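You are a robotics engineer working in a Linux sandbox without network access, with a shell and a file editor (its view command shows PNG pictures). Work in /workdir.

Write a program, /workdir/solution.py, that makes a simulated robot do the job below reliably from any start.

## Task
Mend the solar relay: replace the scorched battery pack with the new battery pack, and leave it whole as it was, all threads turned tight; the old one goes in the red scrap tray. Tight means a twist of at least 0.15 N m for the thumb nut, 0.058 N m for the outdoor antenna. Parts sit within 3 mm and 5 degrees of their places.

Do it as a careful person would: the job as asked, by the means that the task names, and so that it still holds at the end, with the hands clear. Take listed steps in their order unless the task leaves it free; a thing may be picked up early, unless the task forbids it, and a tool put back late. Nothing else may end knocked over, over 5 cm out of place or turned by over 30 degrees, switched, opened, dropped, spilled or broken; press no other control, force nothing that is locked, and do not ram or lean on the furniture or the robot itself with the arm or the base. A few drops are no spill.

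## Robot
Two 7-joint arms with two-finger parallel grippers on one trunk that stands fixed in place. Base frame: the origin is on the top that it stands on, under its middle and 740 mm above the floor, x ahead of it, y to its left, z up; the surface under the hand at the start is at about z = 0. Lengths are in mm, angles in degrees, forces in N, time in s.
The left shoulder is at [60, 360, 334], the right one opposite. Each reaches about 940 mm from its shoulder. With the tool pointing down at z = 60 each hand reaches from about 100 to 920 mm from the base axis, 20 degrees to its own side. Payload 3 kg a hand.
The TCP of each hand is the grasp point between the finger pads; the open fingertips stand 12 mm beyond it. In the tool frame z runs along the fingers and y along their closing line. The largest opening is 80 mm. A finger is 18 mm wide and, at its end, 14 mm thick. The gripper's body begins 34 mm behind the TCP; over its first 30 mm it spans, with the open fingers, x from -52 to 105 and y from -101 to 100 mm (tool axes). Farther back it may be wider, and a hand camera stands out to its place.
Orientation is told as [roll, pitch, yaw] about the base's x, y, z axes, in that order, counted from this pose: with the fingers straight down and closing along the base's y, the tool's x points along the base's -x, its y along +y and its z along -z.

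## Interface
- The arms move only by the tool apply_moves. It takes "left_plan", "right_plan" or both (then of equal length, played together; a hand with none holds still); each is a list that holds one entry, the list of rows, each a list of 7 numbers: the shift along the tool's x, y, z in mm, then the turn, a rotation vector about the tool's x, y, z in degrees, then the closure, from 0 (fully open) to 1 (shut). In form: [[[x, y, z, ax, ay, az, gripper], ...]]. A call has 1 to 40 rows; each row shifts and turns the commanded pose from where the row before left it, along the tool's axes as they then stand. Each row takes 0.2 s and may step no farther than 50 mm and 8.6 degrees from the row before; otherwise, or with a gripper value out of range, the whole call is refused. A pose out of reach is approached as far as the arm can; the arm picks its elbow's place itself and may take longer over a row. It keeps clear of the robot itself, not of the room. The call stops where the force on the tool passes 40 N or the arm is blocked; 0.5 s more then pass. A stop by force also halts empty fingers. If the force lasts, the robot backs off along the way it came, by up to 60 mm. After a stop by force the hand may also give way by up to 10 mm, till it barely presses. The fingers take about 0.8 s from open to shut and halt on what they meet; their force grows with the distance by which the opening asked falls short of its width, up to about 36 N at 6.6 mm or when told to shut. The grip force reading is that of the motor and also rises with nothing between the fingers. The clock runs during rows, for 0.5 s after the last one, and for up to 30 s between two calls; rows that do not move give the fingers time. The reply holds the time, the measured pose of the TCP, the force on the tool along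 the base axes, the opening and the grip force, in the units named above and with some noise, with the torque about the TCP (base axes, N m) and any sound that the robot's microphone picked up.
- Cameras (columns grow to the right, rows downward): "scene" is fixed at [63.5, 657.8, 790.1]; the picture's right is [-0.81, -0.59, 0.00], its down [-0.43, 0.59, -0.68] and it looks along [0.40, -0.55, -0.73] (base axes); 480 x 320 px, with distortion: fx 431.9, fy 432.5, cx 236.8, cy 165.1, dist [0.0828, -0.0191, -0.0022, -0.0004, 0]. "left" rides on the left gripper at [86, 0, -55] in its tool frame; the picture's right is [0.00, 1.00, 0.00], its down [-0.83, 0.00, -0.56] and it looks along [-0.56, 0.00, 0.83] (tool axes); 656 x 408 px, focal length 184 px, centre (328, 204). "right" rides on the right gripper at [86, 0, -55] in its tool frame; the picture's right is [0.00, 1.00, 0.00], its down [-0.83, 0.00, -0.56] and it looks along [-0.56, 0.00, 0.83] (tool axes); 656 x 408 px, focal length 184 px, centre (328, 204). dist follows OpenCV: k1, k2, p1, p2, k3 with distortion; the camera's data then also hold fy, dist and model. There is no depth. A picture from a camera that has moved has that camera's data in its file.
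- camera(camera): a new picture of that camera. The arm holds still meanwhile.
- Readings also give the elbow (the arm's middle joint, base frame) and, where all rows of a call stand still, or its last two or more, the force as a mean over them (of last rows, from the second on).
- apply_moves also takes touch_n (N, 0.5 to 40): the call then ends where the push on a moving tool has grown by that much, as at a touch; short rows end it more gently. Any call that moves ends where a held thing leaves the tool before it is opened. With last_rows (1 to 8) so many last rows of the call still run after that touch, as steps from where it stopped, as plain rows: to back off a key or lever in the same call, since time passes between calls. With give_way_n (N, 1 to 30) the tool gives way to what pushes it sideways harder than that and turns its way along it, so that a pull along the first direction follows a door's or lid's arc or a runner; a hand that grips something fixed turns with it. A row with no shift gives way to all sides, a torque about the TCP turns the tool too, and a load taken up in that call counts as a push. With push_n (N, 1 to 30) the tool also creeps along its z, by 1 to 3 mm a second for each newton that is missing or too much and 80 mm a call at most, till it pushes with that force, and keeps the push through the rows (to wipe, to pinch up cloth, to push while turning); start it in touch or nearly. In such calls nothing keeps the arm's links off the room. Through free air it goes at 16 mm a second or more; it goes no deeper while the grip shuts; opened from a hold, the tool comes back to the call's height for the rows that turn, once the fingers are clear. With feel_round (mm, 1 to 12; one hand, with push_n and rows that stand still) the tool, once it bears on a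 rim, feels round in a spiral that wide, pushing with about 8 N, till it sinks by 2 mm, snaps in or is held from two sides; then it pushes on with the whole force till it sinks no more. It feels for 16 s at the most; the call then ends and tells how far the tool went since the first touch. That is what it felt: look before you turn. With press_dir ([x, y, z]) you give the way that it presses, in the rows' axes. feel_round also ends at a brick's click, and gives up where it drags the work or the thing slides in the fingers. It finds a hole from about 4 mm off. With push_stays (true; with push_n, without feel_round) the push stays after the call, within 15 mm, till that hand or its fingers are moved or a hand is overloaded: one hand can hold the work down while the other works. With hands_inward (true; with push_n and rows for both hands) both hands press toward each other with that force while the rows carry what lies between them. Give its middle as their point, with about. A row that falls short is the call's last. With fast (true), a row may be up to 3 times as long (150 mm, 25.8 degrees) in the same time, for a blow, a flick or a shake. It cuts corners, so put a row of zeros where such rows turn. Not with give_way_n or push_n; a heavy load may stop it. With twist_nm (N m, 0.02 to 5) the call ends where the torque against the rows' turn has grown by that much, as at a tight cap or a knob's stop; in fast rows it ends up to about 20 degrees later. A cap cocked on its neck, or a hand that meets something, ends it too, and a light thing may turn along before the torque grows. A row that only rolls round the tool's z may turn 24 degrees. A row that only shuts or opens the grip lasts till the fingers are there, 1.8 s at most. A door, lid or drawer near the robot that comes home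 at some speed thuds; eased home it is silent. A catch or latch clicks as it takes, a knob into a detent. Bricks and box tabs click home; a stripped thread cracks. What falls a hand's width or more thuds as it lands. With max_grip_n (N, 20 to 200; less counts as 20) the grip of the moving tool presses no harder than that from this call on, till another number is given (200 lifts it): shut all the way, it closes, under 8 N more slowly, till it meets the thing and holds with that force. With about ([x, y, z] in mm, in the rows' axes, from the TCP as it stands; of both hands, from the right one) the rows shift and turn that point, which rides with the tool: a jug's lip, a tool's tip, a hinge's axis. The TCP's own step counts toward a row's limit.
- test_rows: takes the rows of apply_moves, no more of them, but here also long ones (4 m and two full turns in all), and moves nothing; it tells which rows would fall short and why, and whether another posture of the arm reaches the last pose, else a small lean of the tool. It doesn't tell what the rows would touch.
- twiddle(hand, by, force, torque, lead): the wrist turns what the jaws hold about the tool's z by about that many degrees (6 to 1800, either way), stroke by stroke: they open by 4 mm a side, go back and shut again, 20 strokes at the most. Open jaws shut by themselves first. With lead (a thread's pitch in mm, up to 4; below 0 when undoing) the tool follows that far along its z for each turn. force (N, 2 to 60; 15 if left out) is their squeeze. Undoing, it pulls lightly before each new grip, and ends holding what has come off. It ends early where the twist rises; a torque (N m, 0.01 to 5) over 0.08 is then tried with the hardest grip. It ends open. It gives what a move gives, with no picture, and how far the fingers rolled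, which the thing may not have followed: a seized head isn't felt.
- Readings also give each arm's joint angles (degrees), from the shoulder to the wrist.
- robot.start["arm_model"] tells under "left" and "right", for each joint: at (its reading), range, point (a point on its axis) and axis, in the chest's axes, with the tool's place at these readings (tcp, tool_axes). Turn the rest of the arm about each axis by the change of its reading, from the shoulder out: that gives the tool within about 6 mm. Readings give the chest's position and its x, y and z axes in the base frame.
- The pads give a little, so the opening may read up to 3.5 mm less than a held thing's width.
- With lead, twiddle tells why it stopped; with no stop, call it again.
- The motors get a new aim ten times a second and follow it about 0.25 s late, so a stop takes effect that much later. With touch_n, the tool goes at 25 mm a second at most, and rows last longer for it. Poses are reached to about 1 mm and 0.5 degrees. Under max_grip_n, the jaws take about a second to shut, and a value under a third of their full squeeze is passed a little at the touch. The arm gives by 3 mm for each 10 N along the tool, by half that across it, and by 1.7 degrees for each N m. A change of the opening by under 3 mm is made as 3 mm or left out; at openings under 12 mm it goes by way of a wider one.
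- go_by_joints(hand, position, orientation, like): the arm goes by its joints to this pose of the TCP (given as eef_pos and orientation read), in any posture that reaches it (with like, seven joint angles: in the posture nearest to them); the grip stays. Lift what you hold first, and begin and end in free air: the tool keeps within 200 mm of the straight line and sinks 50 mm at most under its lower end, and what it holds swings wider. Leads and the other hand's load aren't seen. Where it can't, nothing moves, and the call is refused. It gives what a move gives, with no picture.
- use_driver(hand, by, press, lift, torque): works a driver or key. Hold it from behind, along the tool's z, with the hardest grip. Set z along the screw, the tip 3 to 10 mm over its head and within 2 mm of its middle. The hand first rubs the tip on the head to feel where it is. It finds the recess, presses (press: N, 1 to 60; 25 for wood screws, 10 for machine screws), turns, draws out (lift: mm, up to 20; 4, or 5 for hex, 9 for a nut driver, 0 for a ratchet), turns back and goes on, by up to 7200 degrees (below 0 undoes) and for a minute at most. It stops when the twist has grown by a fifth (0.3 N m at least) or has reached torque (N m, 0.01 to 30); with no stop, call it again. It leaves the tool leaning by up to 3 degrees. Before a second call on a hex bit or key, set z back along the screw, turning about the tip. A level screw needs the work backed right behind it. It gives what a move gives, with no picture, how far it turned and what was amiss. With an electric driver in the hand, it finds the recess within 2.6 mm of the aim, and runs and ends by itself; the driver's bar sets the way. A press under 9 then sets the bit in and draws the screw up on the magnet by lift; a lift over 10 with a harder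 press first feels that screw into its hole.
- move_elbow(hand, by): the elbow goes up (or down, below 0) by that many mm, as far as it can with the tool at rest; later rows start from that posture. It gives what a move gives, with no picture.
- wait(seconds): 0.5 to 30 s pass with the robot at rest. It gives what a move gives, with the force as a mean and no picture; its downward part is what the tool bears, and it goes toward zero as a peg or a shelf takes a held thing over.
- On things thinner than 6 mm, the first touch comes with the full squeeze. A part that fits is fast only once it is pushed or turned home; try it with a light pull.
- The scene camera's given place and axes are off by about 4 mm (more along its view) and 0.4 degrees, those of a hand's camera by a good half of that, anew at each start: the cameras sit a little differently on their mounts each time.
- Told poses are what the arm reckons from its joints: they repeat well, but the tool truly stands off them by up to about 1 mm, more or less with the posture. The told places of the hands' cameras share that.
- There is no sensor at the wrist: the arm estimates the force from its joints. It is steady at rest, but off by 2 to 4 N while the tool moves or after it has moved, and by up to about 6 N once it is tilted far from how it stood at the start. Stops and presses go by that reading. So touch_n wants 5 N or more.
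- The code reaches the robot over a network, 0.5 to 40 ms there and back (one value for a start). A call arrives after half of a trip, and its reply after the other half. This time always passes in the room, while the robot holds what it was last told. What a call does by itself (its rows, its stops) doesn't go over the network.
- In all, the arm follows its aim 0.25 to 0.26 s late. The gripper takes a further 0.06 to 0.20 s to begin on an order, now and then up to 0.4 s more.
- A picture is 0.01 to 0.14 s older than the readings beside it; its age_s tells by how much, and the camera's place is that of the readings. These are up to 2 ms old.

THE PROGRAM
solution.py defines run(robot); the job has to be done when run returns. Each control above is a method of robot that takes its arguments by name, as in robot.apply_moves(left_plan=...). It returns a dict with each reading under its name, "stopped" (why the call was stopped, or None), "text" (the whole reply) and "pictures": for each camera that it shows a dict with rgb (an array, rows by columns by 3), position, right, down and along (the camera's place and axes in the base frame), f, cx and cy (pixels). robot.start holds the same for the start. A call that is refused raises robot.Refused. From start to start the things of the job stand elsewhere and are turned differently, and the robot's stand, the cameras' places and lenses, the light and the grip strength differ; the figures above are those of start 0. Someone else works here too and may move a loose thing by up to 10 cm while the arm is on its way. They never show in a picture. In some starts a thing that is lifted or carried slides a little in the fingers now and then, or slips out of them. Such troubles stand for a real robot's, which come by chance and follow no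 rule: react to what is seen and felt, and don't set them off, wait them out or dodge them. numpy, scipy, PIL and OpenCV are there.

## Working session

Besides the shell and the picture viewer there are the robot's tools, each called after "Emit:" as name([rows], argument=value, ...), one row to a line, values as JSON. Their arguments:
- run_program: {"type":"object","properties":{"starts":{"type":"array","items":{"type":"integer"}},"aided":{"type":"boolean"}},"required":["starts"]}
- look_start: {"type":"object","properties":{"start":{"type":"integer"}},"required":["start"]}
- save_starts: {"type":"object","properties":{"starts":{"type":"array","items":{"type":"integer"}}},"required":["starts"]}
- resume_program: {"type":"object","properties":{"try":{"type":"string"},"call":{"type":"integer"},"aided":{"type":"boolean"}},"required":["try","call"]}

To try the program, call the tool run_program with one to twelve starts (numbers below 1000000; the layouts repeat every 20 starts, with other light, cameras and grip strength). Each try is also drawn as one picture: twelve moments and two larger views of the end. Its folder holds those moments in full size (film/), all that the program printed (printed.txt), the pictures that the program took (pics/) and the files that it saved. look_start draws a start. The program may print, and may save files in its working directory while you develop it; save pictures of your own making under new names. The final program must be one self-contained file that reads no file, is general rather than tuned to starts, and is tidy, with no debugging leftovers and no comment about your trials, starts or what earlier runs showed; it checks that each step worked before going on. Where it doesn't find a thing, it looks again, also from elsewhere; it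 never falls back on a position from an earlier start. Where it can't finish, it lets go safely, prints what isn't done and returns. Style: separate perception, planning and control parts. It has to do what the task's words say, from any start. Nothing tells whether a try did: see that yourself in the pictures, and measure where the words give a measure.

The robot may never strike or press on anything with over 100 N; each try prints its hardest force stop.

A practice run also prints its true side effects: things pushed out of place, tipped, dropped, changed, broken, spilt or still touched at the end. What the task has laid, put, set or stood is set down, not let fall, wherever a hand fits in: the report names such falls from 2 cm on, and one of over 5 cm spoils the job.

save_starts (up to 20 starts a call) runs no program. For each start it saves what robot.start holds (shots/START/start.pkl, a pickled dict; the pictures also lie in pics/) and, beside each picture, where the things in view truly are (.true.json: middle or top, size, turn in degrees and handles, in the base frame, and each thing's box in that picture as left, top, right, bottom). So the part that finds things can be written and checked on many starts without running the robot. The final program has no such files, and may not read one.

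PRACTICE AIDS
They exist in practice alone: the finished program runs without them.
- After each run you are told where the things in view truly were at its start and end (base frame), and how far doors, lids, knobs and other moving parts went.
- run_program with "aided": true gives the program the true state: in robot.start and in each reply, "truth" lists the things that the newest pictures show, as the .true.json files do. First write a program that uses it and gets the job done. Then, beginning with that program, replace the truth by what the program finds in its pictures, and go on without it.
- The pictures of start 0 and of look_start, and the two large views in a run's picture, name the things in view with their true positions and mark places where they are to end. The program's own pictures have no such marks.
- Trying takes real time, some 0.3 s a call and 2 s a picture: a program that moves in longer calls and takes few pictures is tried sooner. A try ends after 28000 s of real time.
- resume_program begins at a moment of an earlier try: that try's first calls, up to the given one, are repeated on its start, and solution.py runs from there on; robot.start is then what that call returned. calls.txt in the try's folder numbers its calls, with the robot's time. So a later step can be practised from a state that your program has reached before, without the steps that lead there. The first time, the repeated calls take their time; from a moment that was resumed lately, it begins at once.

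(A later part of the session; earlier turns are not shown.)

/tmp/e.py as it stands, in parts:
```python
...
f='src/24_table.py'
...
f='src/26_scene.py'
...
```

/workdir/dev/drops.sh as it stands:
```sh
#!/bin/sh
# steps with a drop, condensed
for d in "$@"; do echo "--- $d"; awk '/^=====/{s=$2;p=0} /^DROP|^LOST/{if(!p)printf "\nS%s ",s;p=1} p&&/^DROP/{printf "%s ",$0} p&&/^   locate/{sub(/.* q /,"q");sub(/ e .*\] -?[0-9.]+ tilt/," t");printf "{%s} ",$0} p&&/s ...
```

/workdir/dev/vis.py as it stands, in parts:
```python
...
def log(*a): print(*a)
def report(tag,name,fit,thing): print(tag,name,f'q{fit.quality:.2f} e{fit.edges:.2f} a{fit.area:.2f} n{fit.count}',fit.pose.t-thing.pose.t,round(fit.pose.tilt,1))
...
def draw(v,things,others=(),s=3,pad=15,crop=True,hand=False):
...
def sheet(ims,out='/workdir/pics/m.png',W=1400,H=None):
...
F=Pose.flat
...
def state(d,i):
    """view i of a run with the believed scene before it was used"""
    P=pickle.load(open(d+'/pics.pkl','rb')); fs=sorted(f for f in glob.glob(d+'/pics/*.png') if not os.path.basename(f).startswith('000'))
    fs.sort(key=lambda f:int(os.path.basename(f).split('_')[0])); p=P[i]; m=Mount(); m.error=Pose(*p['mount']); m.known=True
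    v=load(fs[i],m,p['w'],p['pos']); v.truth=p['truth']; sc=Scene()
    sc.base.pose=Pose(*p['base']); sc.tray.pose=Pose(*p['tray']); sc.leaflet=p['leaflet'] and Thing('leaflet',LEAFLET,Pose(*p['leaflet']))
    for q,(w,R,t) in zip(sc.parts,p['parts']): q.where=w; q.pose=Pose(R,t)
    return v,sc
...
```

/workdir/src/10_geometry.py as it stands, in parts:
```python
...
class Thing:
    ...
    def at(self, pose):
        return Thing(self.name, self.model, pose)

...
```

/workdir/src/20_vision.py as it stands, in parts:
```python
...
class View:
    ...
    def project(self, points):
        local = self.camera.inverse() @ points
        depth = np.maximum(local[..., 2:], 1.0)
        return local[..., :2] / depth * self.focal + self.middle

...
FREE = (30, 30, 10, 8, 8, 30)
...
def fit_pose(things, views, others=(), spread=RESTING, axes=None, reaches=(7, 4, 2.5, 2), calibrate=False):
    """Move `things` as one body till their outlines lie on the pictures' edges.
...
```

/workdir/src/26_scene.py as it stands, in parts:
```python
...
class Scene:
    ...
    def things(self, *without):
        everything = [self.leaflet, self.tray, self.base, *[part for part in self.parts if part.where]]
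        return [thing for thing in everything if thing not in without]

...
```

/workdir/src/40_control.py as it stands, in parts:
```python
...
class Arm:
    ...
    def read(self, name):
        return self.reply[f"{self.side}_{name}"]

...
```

Emit:
run_program(starts=[240,241,242,244,246,247,251,254,255,256,257,259], aided=true)

```text
start 240: the program ran to its end; ended at 525 s after 458 calls; force stops 0; side effects: none; picture: runs/037_start240/film.png
truly, at the start (base frame, mm): relay base middle [373.0, 83.0, 38.0], turned -167.0 degrees; solar cover middle [373.0, 83.0, 47.0], turned -167.0 degrees; new battery pack middle [346.0, 286.0, 10.0], turned -117.0 degrees; thumb nut middle [416.0, 93.0, 75.0], turned -167.0 degrees; thumb nut middle [330.0, 73.0, 75.0], turned -167.0 degrees; outdoor antenna middle [447.0, 74.0, 115.0], turned -167.0 degrees; red scrap tray top [397.0, -251.0, 4.0], turned -86.0 degrees; leaflet middle [614.0, 207.0, 133.0], turned -82.0 degrees; red scrap tray middle [397.0, -251.0, 12.0], turned -86.0 degrees
truly, at the end (base frame, mm): relay base middle [372.0, 83.0, 38.0], turned -164.0 degrees; solar cover middle [372.0, 83.0, 47.0], turned -164.0 degrees; new battery pack middle [346.0, 286.0, 10.0], turned -117.0 degrees; thumb nut middle [414.0, 95.0, 75.0], turned -164.0 degrees; thumb nut middle [340.0, 78.0, 77.0], turned 76.0 degrees; outdoor antenna middle [412.0, -44.0, 48.0], turned 15.0 degrees; red scrap tray top [397.0, -251.0, 4.0], turned -86.0 degrees; brown postal box lid flap middle [303.0, -870.0, 2.0], turned to 0.0 degrees (shut 90.0, open 0.0)
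truly, parts that move: brown postal box lid flap turns from 90 (shut) to 0 (open) degrees: 0 at the start, 0 to 0 on the way, 0 at the end
Not done: the thumb nut could not be moved; the antenna is not in the relay; the thumb nut is not in the relay; the old pack is not in the tray; the new pack is not in the relay

start 241: the program ran to its end; ended at 871 s after 710 calls; force stops 0; side effects: none; picture: runs/037_start241/film.png
truly, at the start (base frame, mm): relay base middle [227.0, 111.0, 38.0], turned -117.0 degrees; solar cover middle [227.0, 111.0, 47.0], turned -117.0 degrees; new battery pack middle [385.0, 22.0, 10.0], turned -90.0 degrees; thumb nut middle [247.0, 150.0, 75.0], turned -117.0 degrees; thumb nut middle [207.0, 71.0, 75.0], turned -117.0 degrees; outdoor antenna middle [282.0, 161.0, 115.0], turned -117.0 degrees; red scrap tray top [351.0, -181.0, 4.0], turned -125.0 degrees; leaflet middle [623.0, 146.0, 133.0], turned -81.0 degrees; red scrap tray middle [351.0, -181.0, 12.0], turned -125.0 degrees
truly, at the end (base frame, mm): relay base middle [227.0, 110.0, 38.0], turned -115.0 degrees; battery clamp middle [228.0, 110.0, 38.0], turned -115.0 degrees; short sleeve middle [246.0, 149.0, 41.0], turned 155.0 degrees; short sleeve middle [208.0, 70.0, 41.0], turned -84.0 degrees; radio board middle [269.0, 32.0, 11.0], turned -116.0 degrees; solar cover middle [525.0, -219.0, 37.0], turned -100.0 degrees; new battery pack middle [227.0, 110.0, 20.0], turned -115.0 degrees; thumb nut middle [316.0, 261.0, 8.0], turned -78.0 degrees; thumb nut middle [236.0, -92.0, 8.0], turned 150.0 degrees; outdoor antenna middle [380.0, 164.0, 48.0], turned 59.0 degrees; scorched battery pack middle [351.0, -180.0, 14.0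], turned -125.0 degrees; red scrap tray top [351.0, -181.0, 4.0], turned -125.0 degrees; brown postal box lid flap middle [303.0, -870.0, 2.0], turned to 0.0 degrees (shut 90.0, open 0.0)
truly, parts that move: brown postal box lid flap turns from 90 (shut) to 0 (open) degrees: 0 at the start, 0 to 0 on the way, 0 at the end
Not done: the board could not be moved; the antenna is not in the relay; the thumb nut is not in the relay; the thumb nut is not in the relay; the cover is not in the relay; the board is not in the relay

start 242: the program ran to its end; ended at 1167 s after 745 calls; force stops 0; side effects: none; picture: runs/037_start242/film.png
truly, at the start (base frame, mm): relay base middle [278.0, 56.0, 38.0], turned -132.0 degrees; solar cover middle [278.0, 56.0, 47.0], turned -132.0 degrees; new battery pack middle [282.0, 228.0, 10.0], turned 177.0 degrees; thumb nut middle [308.0, 89.0, 75.0], turned -132.0 degrees; thumb nut middle [249.0, 24.0, 75.0], turned -132.0 degrees; outdoor antenna middle [345.0, 91.0, 115.0], turned -132.0 degrees; red scrap tray top [293.0, -167.0, 4.0], turned 145.0 degrees; leaflet middle [567.0, -147.0, 133.0], turned -77.0 degrees; red scrap tray middle [293.0, -167.0, 12.0], turned 145.0 degrees
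truly, at the end (base frame, mm): relay base middle [277.0, 58.0, 38.0], turned -131.0 degrees; short sleeve middle [249.0, 25.0, 41.0], turned -63.0 degrees; outdoor antenna middle [343.0, 94.0, 115.0], turned 148.0 degrees; scorched battery pack middle [294.0, -168.0, 14.0], turned -35.0 degrees; red scrap tray top [293.0, -167.0, 4.0], turned 145.0 degrees
The relay is mended.

start 244: the program ran to its end; ended at 398 s after 314 calls; force stops 0; side effects: none; picture: runs/037_start244/film.png
truly, at the start (base frame, mm): relay base middle [176.0, 68.0, 38.0], turned -122.0 degrees; solar cover middle [176.0, 68.0, 47.0], turned -122.0 degrees; new battery pack middle [321.0, 172.0, 10.0], turned -113.0 degrees; thumb nut middle [200.0, 105.0, 75.0], turned -122.0 degrees; thumb nut middle [153.0, 31.0, 75.0], turned -122.0 degrees; outdoor antenna middle [235.0, 114.0, 115.0], turned -122.0 degrees; red scrap tray top [511.0, -96.0, 4.0], turned -84.0 degrees; leaflet middle [620.0, 232.0, 133.0], turned -90.0 degrees; red scrap tray middle [511.0, -96.0, 12.0], turned -84.0 degrees
truly, at the end (base frame, mm): relay base middle [176.0, 68.0, 38.0], turned -121.0 degrees; solar cover middle [176.0, 68.0, 47.0], turned -121.0 degrees; new battery pack middle [321.0, 172.0, 10.0], turned -113.0 degrees; thumb nut middle [198.0, 106.0, 75.0], turned -121.0 degrees; thumb nut middle [237.0, -96.0, 8.0], turned 34.0 degrees; outdoor antenna middle [282.0, -13.0, 48.0], turned 53.0 degrees; red scrap tray top [511.0, -96.0, 4.0], turned -84.0 degrees; brown postal box lid flap middle [303.0, -870.0, 2.0], turned to 0.0 degrees (shut 90.0, open 0.0)
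truly, parts that move: brown postal box lid flap turns from 90 (shut) to 0 (open) degrees: 0 at the start, 0 to 0 on the way, 0 at the end
Not done: the thumb nut could not be moved; the antenna is not in the relay; the thumb nut is not in the relay; the old pack is not in the tray; the new pack is not in the relay

start 246: the program ran to its end; ended at 288 s after 246 calls; force stops 0; side effects: none; picture: runs/037_start246/film.png
truly, at the start (base frame, mm): relay base middle [336.0, 65.0, 38.0], turned -119.0 degrees; solar cover middle [336.0, 65.0, 47.0], turned -119.0 degrees; new battery pack middle [445.0, 211.0, 10.0], turned -9.0 degrees; thumb nut middle [357.0, 103.0, 75.0], turned -119.0 degrees; thumb nut middle [314.0, 26.0, 75.0], turned -119.0 degrees; outdoor antenna middle [392.0, 113.0, 115.0], turned -119.0 degrees; red scrap tray top [367.0, -178.0, 4.0], turned -38.0 degrees; leaflet middle [598.0, -187.0, 133.0], turned -86.0 degrees; red scrap tray middle [367.0, -178.0, 12.0], turned -38.0 degrees
truly, at the end (base frame, mm): relay base middle [335.0, 65.0, 38.0], turned -118.0 degrees; solar cover middle [335.0, 65.0, 47.0], turned -118.0 degrees; new battery pack middle [445.0, 211.0, 10.0], turned -9.0 degrees; thumb nut middle [356.0, 103.0, 75.0], turned -118.0 degrees; thumb nut middle [314.0, 26.0, 75.0], turned -118.0 degrees; outdoor antenna middle [220.0, 133.0, 6.0], turned -103.0 degrees; red scrap tray top [367.0, -178.0, 4.0], turned -38.0 degrees
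Not done: the antenna could not be moved; the antenna is not in the relay; the old pack is not in the tray; the new pack is not in the relay

start 247: the program ran to its end; ended at 839 s after 669 calls; force stops 0; side effects: scorched battery pack was let fall 4 cm into its place; picture: runs/037_start247/film.png
truly, at the start (base frame, mm): relay base middle [262.0, -135.0, 38.0], turned -112.0 degrees; solar cover middle [262.0, -135.0, 47.0], turned -112.0 degrees; new battery pack middle [338.0, 163.0, 10.0], turned 31.0 degrees; thumb nut middle [279.0, -94.0, 75.0], turned -112.0 degrees; thumb nut middle [246.0, -176.0, 75.0], turned -112.0 degrees; outdoor antenna middle [312.0, -80.0, 115.0], turned -112.0 degrees; red scrap tray top [227.0, -377.0, 4.0], turned -103.0 degrees; leaflet middle [559.0, -13.0, 133.0], turned -90.0 degrees; red scrap tray middle [227.0, -377.0, 12.0], turned -103.0 degrees
truly, at the end (base frame, mm): relay base middle [262.0, -134.0, 38.0], turned -112.0 degrees; battery clamp middle [140.0, -109.0, 8.0], turned -120.0 degrees; short sleeve middle [397.0, 36.0, 7.0], turned -15.0 degrees; short sleeve middle [396.0, -28.0, 7.0], turned -79.0 degrees; radio board middle [221.0, 67.0, 6.0], turned -120.0 degrees; solar cover middle [445.0, 356.0, 37.0], turned -120.0 degrees; new battery pack middle [338.0, 163.0, 10.0], turned 31.0 degrees; thumb nut middle [316.0, 19.0, 8.0], turned 158.0 degrees; thumb nut middle [348.0, -269.0, 8.0], turned 1.0 degrees; outdoor antenna middle [381.0, -188.0, 48.0], turned 71.0 degrees; scorched battery pack middle [254.0, -130.0, 24.0], turned -107.0 degrees; red scrap tray top [227.0, -377.0, 4.0], turned -103.0 degrees
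Not done: the old pack could not be moved; the antenna is not in the relay; the thumb nut is not in the relay; the thumb nut is not in the relay; the cover is not in the relay; the board is not in the relay; the sleeve is not in the relay; the sleeve is not in the relay; the clamp is not in the relay; the old pack is not in the tray; the new pack is not in the relay

start 251: the program ran to its end; ended at 528 s after 394 calls; force stops 0; side effects: none; picture: runs/037_start251/film.png
truly, at the start (base frame, mm): relay base middle [349.0, 88.0, 38.0], turned -99.0 degrees; solar cover middle [349.0, 88.0, 47.0], turned -99.0 degrees; new battery pack middle [430.0, 301.0, 10.0], turned 17.0 degrees; thumb nut middle [356.0, 132.0, 75.0], turned -99.0 degrees; thumb nut middle [342.0, 45.0, 75.0], turned -99.0 degrees; outdoor antenna middle [386.0, 153.0, 115.0], turned -99.0 degrees; red scrap tray top [408.0, -233.0, 4.0], turned -79.0 degrees; leaflet middle [663.0, 69.0, 133.0], turned -90.0 degrees; red scrap tray middle [408.0, -233.0, 12.0], turned -79.0 degrees
truly, at the end (base frame, mm): relay base middle [349.0, 88.0, 38.0], turned -98.0 degrees; solar cover middle [349.0, 87.0, 47.0], turned -98.0 degrees; new battery pack middle [430.0, 301.0, 10.0], turned 17.0 degrees; thumb nut middle [251.0, 213.0, 8.0], turned 56.0 degrees; thumb nut middle [225.0, 100.0, 8.0], turned -40.0 degrees; outdoor antenna middle [475.0, 52.0, 48.0], turned 72.0 degrees; red scrap tray top [408.0, -233.0, 4.0], turned -79.0 degrees
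Not done: the thumb nut could not be moved; the antenna is not in the relay; the thumb nut is not in the relay; the thumb nut is not in the relay; the old pack is not in the tray; the new pack is not in the relay

start 254: the program ran to its end; ended at 306 s after 243 calls; force stops 0; side effects: none; picture: runs/037_start254/film.png
truly, at the start (base frame, mm): relay base middle [365.0, 67.0, 38.0], turned -93.0 degrees; solar cover middle [365.0, 67.0, 47.0], turned -93.0 degrees; new battery pack middle [432.0, 249.0, 10.0], turned 156.0 degrees; thumb nut middle [367.0, 111.0, 75.0], turned -93.0 degrees; thumb nut middle [362.0, 23.0, 75.0], turned -93.0 degrees; outdoor antenna middle [395.0, 135.0, 115.0], turned -93.0 degrees; red scrap tray top [324.0, -364.0, 4.0], turned -79.0 degrees; leaflet middle [657.0, -48.0, 133.0], turned -96.0 degrees; red scrap tray middle [324.0, -364.0, 12.0], turned -79.0 degrees
truly, at the end (base frame, mm): relay base middle [365.0, 67.0, 38.0], turned -93.0 degrees; solar cover middle [365.0, 67.0, 47.0], turned -93.0 degrees; new battery pack middle [432.0, 249.0, 10.0], turned 156.0 degrees; outdoor antenna middle [220.0, 68.0, 6.0], turned 89.0 degrees; red scrap tray top [324.0, -364.0, 4.0], turned -79.0 degrees
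Not done: the antenna could not be moved; the antenna is not in the relay; the old pack is not in the tray; the new pack is not in the relay

start 255: the program ran to its end; ended at 540 s after 401 calls; force stops 0; side effects: none; picture: runs/037_start255/film.png
truly, at the start (base frame, mm): relay base middle [319.0, 29.0, 38.0], turned -82.0 degrees; solar cover middle [319.0, 29.0, 47.0], turned -82.0 degrees; new battery pack middle [445.0, 34.0, 10.0], turned 46.0 degrees; thumb nut middle [312.0, 73.0, 75.0], turned -82.0 degrees; thumb nut middle [325.0, -14.0, 75.0], turned -82.0 degrees; outdoor antenna middle [334.0, 102.0, 115.0], turned -82.0 degrees; red scrap tray top [533.0, -307.0, 4.0], turned -121.0 degrees; leaflet middle [610.0, 44.0, 133.0], turned -92.0 degrees; red scrap tray middle [533.0, -307.0, 12.0], turned -121.0 degrees
truly, at the end (base frame, mm): relay base middle [319.0, 29.0, 38.0], turned -81.0 degrees; solar cover middle [319.0, 29.0, 47.0], turned -81.0 degrees; new battery pack middle [445.0, 34.0, 10.0], turned 46.0 degrees; thumb nut middle [412.0, 148.0, 8.0], turned 104.0 degrees; thumb nut middle [316.0, -140.0, 8.0], turned 149.0 degrees; outdoor antenna middle [428.0, -108.0, 48.0], turned 75.0 degrees; red scrap tray top [533.0, -307.0, 4.0], turned -121.0 degrees
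Not done: the thumb nut could not be moved; the antenna is not in the relay; the thumb nut is not in the relay; the thumb nut is not in the relay; the old pack is not in the tray; the new pack is not in the relay

start 256: the program ran to its end; ended at 671 s after 469 calls; force stops 0; side effects: none; picture: runs/037_start256/film.png
truly, at the start (base frame, mm): relay base middle [380.0, -44.0, 38.0], turned -36.0 degrees; solar cover middle [380.0, -44.0, 47.0], turned -36.0 degrees; new battery pack middle [400.0, 131.0, 10.0], turned -150.0 degrees; thumb nut middle [344.0, -18.0, 75.0], turned -36.0 degrees; thumb nut middle [416.0, -70.0, 75.0], turned -36.0 degrees; outdoor antenna middle [338.0, 18.0, 115.0], turned -36.0 degrees; red scrap tray top [387.0, -317.0, 4.0], turned -94.0 degrees; leaflet middle [609.0, 32.0, 133.0], turned -87.0 degrees; red scrap tray middle [387.0, -317.0, 12.0], turned -94.0 degrees
truly, at the end (base frame, mm): relay base middle [380.0, -44.0, 38.0], turned -36.0 degrees; solar cover middle [380.0, -44.0, 47.0], turned -36.0 degrees; new battery pack middle [400.0, 131.0, 10.0], turned -150.0 degrees; thumb nut middle [233.0, 39.0, 8.0], turned 165.0 degrees; thumb nut middle [220.0, -92.0, 8.0], turned -76.0 degrees; outdoor antenna middle [284.0, -140.0, 48.0], turned 136.0 degrees; red scrap tray top [387.0, -317.0, 4.0], turned -94.0 degrees
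Not done: the thumb nut could not be moved; the antenna is not in the relay; the thumb nut is not in the relay; the thumb nut is not in the relay; the old pack is not in the tray; the new pack is not in the relay

start 257: the program ran to its end; ended at 435 s after 255 calls; force stops 0; side effects: none; picture: runs/037_start257/film.png
truly, at the start (base frame, mm): relay base middle [230.0, 84.0, 38.0], turned -177.0 degrees; solar cover middle [230.0, 84.0, 47.0], turned -177.0 degrees; new battery pack middle [349.0, 268.0, 10.0], turned 113.0 degrees; thumb nut middle [274.0, 87.0, 75.0], turned -177.0 degrees; thumb nut middle [186.0, 82.0, 75.0], turned -177.0 degrees; outdoor antenna middle [301.0, 62.0, 115.0], turned -177.0 degrees; red scrap tray top [313.0, -301.0, 4.0], turned -90.0 degrees; leaflet middle [612.0, 149.0, 133.0], turned -92.0 degrees
truly, at the end (base frame, mm): relay base middle [231.0, 84.0, 38.0], turned -175.0 degrees; battery clamp middle [231.0, 84.0, 38.0], turned -175.0 degrees; radio board middle [231.0, 84.0, 54.0], turned -175.0 degrees; solar cover middle [298.0, -208.0, 39.0], turned 155.0 degrees; new battery pack middle [349.0, 268.0, 10.0], turned 113.0 degrees; thumb nut middle [332.0, -28.0, 8.0], turned 103.0 degrees; thumb nut middle [252.0, 213.0, 8.0], turned -138.0 degrees; outdoor antenna middle [187.0, -59.0, 7.0], turned -80.0 degrees; scorched battery pack middle [231.0, 84.0, 20.0], turned -175.0 degrees
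Not done: the cover is not to be found; the antenna is not in the relay; the thumb nut is not in the relay; the thumb nut is not in the relay; the cover is not in the relay; the old pack is not in the tray; the new pack is not in the relay

start 259: the program ran to its end; ended at 507 s after 319 calls; force stops 0; side effects: none; picture: runs/037_start259/film.png
truly, at the start (base frame, mm): relay base middle [284.0, -34.0, 38.0], turned -114.0 degrees; solar cover middle [284.0, -34.0, 47.0], turned -114.0 degrees; thumb nut middle [302.0, 6.0, 75.0], turned -114.0 degrees; thumb nut middle [267.0, -74.0, 75.0], turned -114.0 degrees; outdoor antenna middle [337.0, 20.0, 115.0], turned -114.0 degrees; red scrap tray top [480.0, -237.0, 4.0], turned -120.0 degrees; leaflet middle [559.0, 94.0, 133.0], turned -96.0 degrees; red scrap tray middle [480.0, -237.0, 12.0], turned -120.0 degrees
truly, at the end (base frame, mm): relay base middle [285.0, -33.0, 38.0], turned -113.0 degrees; battery clamp middle [285.0, -33.0, 38.0], turned -112.0 degrees; short sleeve middle [303.0, 7.0, 41.0], turned -112.0 degrees; short sleeve middle [249.0, -75.0, 17.0], turned -79.0 degrees; radio board middle [380.0, -395.0, 6.0], turned -120.0 degrees; solar cover middle [315.0, 276.0, 37.0], turned -120.0 degrees; new battery pack middle [147.0, 80.0, 10.0], turned -9.0 degrees; thumb nut middle [250.0, 133.0, 8.0], turned 14.0 degrees; thumb nut middle [363.0, 116.0, 8.0], turned -93.0 degrees; outdoor antenna middle [347.0, -188.0, 48.0], turned 43.0 degrees; scorched battery pack middle [285.0, -33.0, 20.0], turned -113.0 degrees; red scrap tray top [480.0, -237.0, 4.0], turned -120.0 degrees
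Not done: there is no way to grip the sleeve; the antenna is not in the relay; the thumb nut is not in the relay; the thumb nut is not in the relay; the cover is not in the relay; the board is not in the relay; the sleeve is not in the relay; the old pack is not in the tray; the new pack is not in the relay
```

```bash
cd /workdir && W=330 dev/drops.sh runs/037_* | sed 's/RETRY RETRY\( RETRY\)*/RETRY+/g'
```

```text
--- runs/037_start240
S2 DROP thumb nut from [322.5, 92.9, 103.5] LOST {q0.61 t 99.8 ERR [-0.3, 2.6, 3.2] - tilt 26} astray {q0.85 t 155.8 ERR [1.5, -1.1, 3.5] - tilt 26} astray == pick(c0) put(table t0) table == pick(c0) put(table t0) table == pick(c0) put(table t0) table == pick(c0) put(table t0) table == pick(c0) put(table t0) table == pick(c0) pu
!! S2 TROUBLE the thumb nut could not be moved
--- runs/037_start241
S14 DROP board from [231.3, 57.9, 104.3] LOST {q0.77 t 14} astray {q0.72 t 14} astray == pick(c0) put(table t0) table == pick(c0) put(table t0) table == pick(c0) put(table t0) table == pick(c0) put(table t0) table == pick(c0) put(table t0) table == pick(c0) put(table t0) table == pick(c0) put(table t0) table == pick(c0) put(tabl
!! S14 TROUBLE the board could not be moved
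--- runs/037_start242
S1 DROP antenna from [379.9, -44.0, 96.1] LOST {q0.86 t 0.0 ERR [0.1, 0.2, -0.0] - tilt 0} table {q0.89 t 0.0 ERR [0.2, 0.2, -0.0] - tilt 0} table pick(c0) put(table t0) table 
S5 DROP board from [294.9, 148.0, 104.3] LOST {q0.68 t 24} astray {q0.79 t 24} astray pick(c272) put(table t0) table 
S9 DROP old pack from [285.5, 35.7, 113.1] LOST {q0.75 t 7} astray {q0.63 t 7} astray pick(c0) put(tray t0) tray 
S13 DROP sleeve from [250.9, 21.3, 102.5] LOST {q0.52 t 0.8 ERR [0.8, -0.0, -0.7] - tilt 0} studs {q0.62 t 0.0 ERR [1.1, -0.0, -0.0] - tilt 0} studs pick(c0) put(relay t0) 
S18 DROP antenna from [341.0, 94.8, 160.0] LOST {q0.92 t 0.0 ERR [0.3, -0.5, -0.0] - tilt 0} astray {q0.9 t 0.0 ERR [0.2, -0.5, -0.0] - tilt 0} astray pick(c0) put(table t0) table pick(c0) put(relay t0) 
--- runs/037_start244
S2 DROP thumb nut from [199.8, 49.1, 112.5] LOST {q0.88 t 176.9 ERR [0.3, -0.1, 3.6] - tilt 0} astray {q0.86 t 178.4 ERR [0.4, 0.9, 4.2] - tilt 0} astray pick(c248) put(table t180) RETRY put(table t168) RETRY pick(c248) put(table t180) RETRY pick(c248) RETRY pick(c248) RETRY pick(c248) put(table t180) RETRY pick(c248) RETRY pick
!! S2 TROUBLE the thumb nut could not be moved
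--- runs/037_start246
S1 DROP antenna from [304.6, 129.9, 167.0] LOST {q0.78 t 92.0 ERR [0.6, -0.4, -0.5] - tilt 92} astray {q0.68 t 92.0 ERR [0.1, -0.9, -0.5] - tilt 92} astray pick(c272) put(table t92) astray pick(c272) put(table t92) astray pick(c272) put(table t92) astray pick(c272) put(table t92) astray pick(c272) put(table t92) astray pick(c272
!! S1 TROUBLE the antenna could not be moved
--- runs/037_start247
S6 DROP sleeve from [342.6, -94.6, 55.0] LOST {q0.91 t 0.0 ERR [-0.0, 1.1, 0.0] - tilt 0} table {q0.88 t 0.0 ERR [-0.2, 1.0, 0.0] - tilt 0} table pick(c0) put(table t0) table 
S9 DROP old pack from [262.1, -133.2, 78.0] LOST {q0.78 t 12} astray {q0.7 t 12} astray == pick(c0) put(table t0) table == pick(c0) put(table t0) table == pick(c0) put(table t0) table == pick(c0) put(table t0) table == pick(c0) put(table t0) table == pick(c0) put(table t0) table == pick(c0) put(table t0) table == pick(c0) put(ta
!! S9 TROUBLE the old pack could not be moved
--- runs/037_start251
S3 DROP thumb nut from [251.8, 212.2, 39.5] LOST {q0.58 t 90.0 ERR [2.9, 1.4, 4.9] - tilt 0} astray {q0.47 t 104.9 ERR [-0.8, -2.5, 4.0] - tilt 0} astray pick(c272) {q0.7 t 126.2 ERR [2.0, -2.0, 5.4] - tilt 0} astray {q0.41 t 90.0 ERR [2.0, -3.9, 4.9] - tilt 0} astray RETRY pick(c224) put(table t90) astray pick(c224) put(table t
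!! S3 TROUBLE the thumb nut could not be moved== put(table t90) astray pick(c224) put(table t90) astray pick(c224) 
--- runs/037_start254
S1 DROP antenna from [508.0, 84.0, 99.0] LOST {q0.9 t 92.0 ERR [0.6, -0.0, -0.5] - tilt 92} astray {q0.82 t 92.0 ERR [0.5, -0.1, -0.5] - tilt 92} astray pick(c272) put(table t92) astray pick(c272) put(table t92) astray pick(c272) put(table t92) astray pick(c272) put(table t92) astray pick(c272) put(table t92) astray pick(c272) p
!! S1 TROUBLE the antenna could not be moved
--- runs/037_start255
S1 DROP antenna from [389.8, 11.9, 125.0] LOST {q0.91 t 0.0 ERR [-0.8, -0.2, -0.0] - tilt 0} table {q0.8 t 0.0 ERR [-0.4, -0.2, 0.0] - tilt 0} table pick(c0) put(table t0) table 
S3 DROP thumb nut from [391.0, 146.5, 74.0] LOST {q0.57 t 90.0 ERR [2.6, -1.8, 4.9] - tilt 0} astray {q0.43 t 104.9 ERR [-2.5, -1.8, 3.9] - tilt 0} astray pick(c248) put(table t90) astray pick(c224) put(table t90) astray pick(c224) put(table t90) astray pick(c224) put(table t90) astray pick(c224) put(table t90) astray pick(c224)
!! S3 TROUBLE the thumb nut could not be moved== put(table t0) table 
--- runs/037_start256
S3 DROP thumb nut from [259.1, -74.4, 74.0] LOST {q0.82 t 140.4 ERR [1.2, 2.1, 4.8] - tilt 0} astray {q0.61 t 90.8 ERR [2.0, -3.2, 3.4] - tilt 0} astray == pick(c224) put(table t0) table pick(c224) {q0.83 t 174.0 ERR [0.2, -0.5, 3.5] - tilt 0} astray {q0.77 t 178.9 ERR [-0.2, 0.1, 4.3] - tilt 0} astray RETRY pick(c272) put(table
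!! S3 TROUBLE the thumb nut could not be moved== put(table t180) astray pick(c248) RETRY pick(c248) RETRY pick(c248) RETRY 
--- runs/037_start257
S4 DROP cover from [336.7, -50.4, 180.0] LOST {q0.4 t 168} astray {q0.07 t 168} {q0.38 t 168} astray {q0.07 t 168} {q0.05 t 168} {q0.17 t 168} {q0.14 t 168} {q0.17 t 168} 
!! S4 TROUBLE the cover is not to be found
--- runs/037_start259
S5 DROP board from [286.0, -33.1, 103.3] LOST {q0.82 t 0} studs {q0.76 t 0} studs pick(c0) put(table t0) table 
S6 DROP sleeve from [266.2, -59.7, 103.5] LOST {q0.96 t 44.4 ERR [-187.3, 72.5, -31.5] - tilt 0} astray {q0.88 t 92.3 ERR [-151.3, 78.9, -11.5] - tilt 0} astray pick(c248) {q0.62 t 89.9 ERR [-388.4, -124.5, -16.4] - tilt 0} astray {q0.59 t 92.5} astray RETRY pick(c272) RETRY pick(c272) RETRY pick(c272) RETRY pick(c272) RETRY pic
!! S6 TROUBLE there is no way to grip the sleeve
```

```bash
cd /workdir && cat >> dev/vis.py <<'E'
def locates(d):
    """(pic indices, step) of each locate in a run"""
    import re
    out=[]; pics=[]; step=0
    for l in open(d+'/log.txt'):
        if l.startswith('====='): step=int(l.split()[1])
        m=re.match(r'#\d+ pic (\d+)',l)
        if m: pics.append(int(m[1]))
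        if re.match(r'LOST|RETRY|DROP|  settled|   locate ',l) and not l.startswith('   locate '): pics=[]
        if l.startswith('   locate '): out.append((pics[-3:],step,l.split(' q ')[0][10:])); pics=[]
    return out
def lost_state(d,pics,name):
    vs=[state(d,i)[0] for i in pics]; sc=state(d,pics[-1])[1]
    for v in vs: v.mount=vs[0].mount
    c=[p for p in sc.parts if p.name==name and p.where in (None,'astray')] or [p for p in sc.parts if p.name==name]
    return vs,sc,c[0]
E
cat > /tmp/a.py <<'E'
exec(open('/workdir/dev/vis.py').read())
ims=[]
for s in (244,251,256,240):
    d=f'runs/037_start{s}'; pics,st,name=locates(d)[1]
    vs,sc,p=lost_state(d,pics,name); o=sc.things(p)
    t=min([t for t in vs[0].truth if 'nut' in t['name']],key=lambda t:np.linalg.norm(np.array(t['centre'])-p.centre)); print(t)
    up=p.at(F(*t['centre'][:2],t['centre'][2]-8)); f=fit_pose([up],vs,o); report('up','',f,up)
    g=fit_pose([p],vs,o,FREE); report('bel','',g,p)
    for v in vs[:3]: ims.append(draw(v,f.things,o,s=8,pad=8))
sheet(ims,H=230)
E
python3 /tmp/a.py
```

```text
{'name': 'thumb nut', 'centre': [176.0, 39.0, 75.0], 'size': [25.0, 25.0, 16.0], 'yaw': 104.0, 'tilt': 0, 'foot_top_z': [67.0, 83.0]}
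up  q0.52 e0.67 a0.77 n98 [ 0.5  0.9 -0. ] 0.0
bel  q0.86 e0.92 a0.94 n71 [1.  1.  0.5] 176.5
{'name': 'thumb nut', 'centre': [235.0, 132.0, 8.0], 'size': [25.0, 25.0, 16.0], 'yaw': 58.0, 'tilt': 0, 'foot_top_z': [0.0, 16.0]}
up  q0.43 e0.62 a0.69 n104 [0.9 0.1 0. ] 0.0
bel  q0.36 e0.46 a0.80 n101 [-1.9  0.3 -6.2] 67.1
{'name': 'thumb nut', 'centre': [252.0, 68.0, 8.0], 'size': [25.0, 25.0, 16.0], 'yaw': -106.0, 'tilt': 0, 'foot_top_z': [0.0, 16.0]}
up  q0.41 e0.57 a0.73 n92 [ 0.5 -0.2  0. ] 0.0
bel  q0.76 e0.83 a0.91 n48 [-0.  -1.2  0.9] 142.5
{'name': 'thumb nut', 'centre': [340.0, 78.0, 77.0], 'size': [25.0, 25.0, 16.0], 'yaw': 76.0, 'tilt': 26, 'foot_top_z': [63.0, 91.0]}
up  q0.37 e0.51 a0.73 n104 [ 0.3 -0.4 -0. ] 0.0
bel  q0.47 e0.53 a0.89 n104 [ 0.7 -0.4  1. ] 108.5
```

View /workdir/pics/m.png

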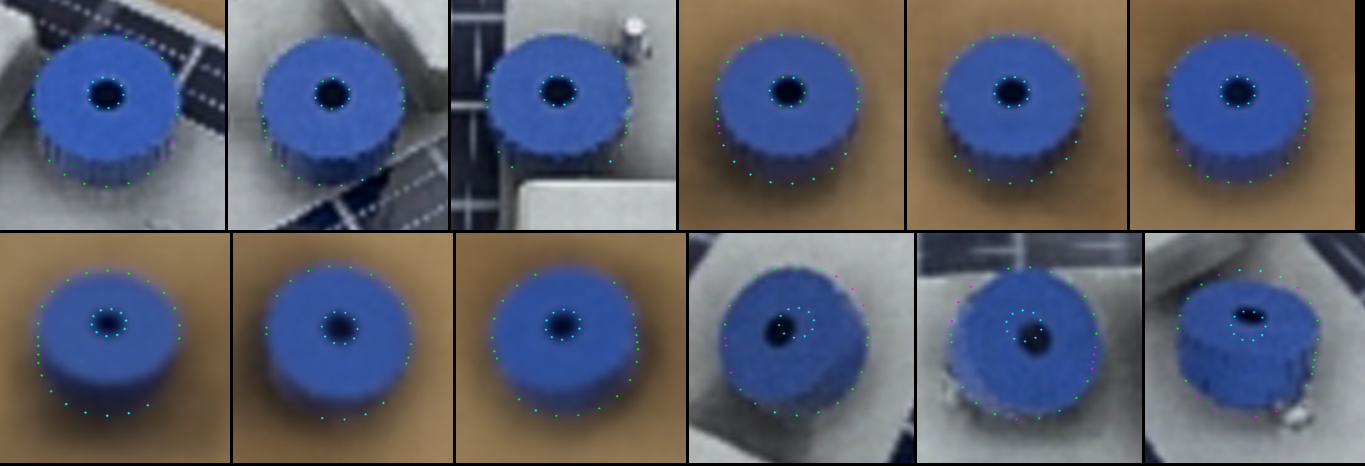

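```bash
cd /workdir && cat > /tmp/a.py <<'E'
exec(open('/workdir/dev/vis.py').read())
ims=[]
def crop(v,c,r=70,s=4):
    p=v.project(np.array(c,float)); im=(np.clip(v.image,0,1)*255).astype(np.uint8)
    return np.ascontiguousarray(cv2.resize(cv2.getRectSubPix(im,(2*r,2*r),tuple(map(float,p))),None,fx=s,fy=s,interpolation=cv2.INTER_CUBIC)[::-1,::-1])
for s,k,c in ((259,2,(249,-75,17)),(257,0,(298,-208,39)),(241,1,(269,32,11)),(247,3,(254,-130,24))):
    d=f'runs/037_start{s}'; pics,st,name=locates(d)[k]
    vs,sc,p=lost_state(d,pics,name); print(s,name,pics,[t for v in vs for t in v.truth if np.linalg.norm(np.array(t.get('centre',(0,0,0)))-c)<5][:1])
    for v in vs[:3]: ims.append(crop(v,c,90 if s==257 else 55))
    if s==259:
        p2=lost_state(d,locates(d)[3][0],name)[2]; print(p2.centre); ims.append(crop(vs[0],p2.centre,55))
sheet(ims,H=340)
E
python3 /tmp/a.py
```

```text
259 sleeve [44, 45, 46] [{'name': 'short sleeve', 'centre': [249.0, -75.0, 17.0], 'size': [16.0, 16.0, 14.0], 'yaw': -79.0, 'tilt': 180, 'foot_top_z': [10.0, 24.0]}]
[115.7  79.5   9.5]
257 cover [28, 29, 30] [{'name': 'solar cover', 'centre': [298.0, -208.0, 39.0], 'size': [180.0, 96.0, 75.0], 'yaw': 155.0, 'tilt': 168, 'foot_top_z': [-18.0, 95.0]}]
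241 board [78, 79, 80] [{'name': 'radio board', 'centre': [269.0, 32.0, 11.0], 'size': [112.0, 44.0, 13.0], 'yaw': -116.0, 'tilt': 14, 'foot_top_z': [0.0, 23.0]}]
247 old pack [59, 60, 61] [{'name': 'scorched battery pack', 'centre': [254.0, -130.0, 24.0], 'size': [68.0, 38.0, 20.0], 'yaw': -107.0, 'tilt': 12, 'foot_top_z': [10.0, 38.0]}]
```

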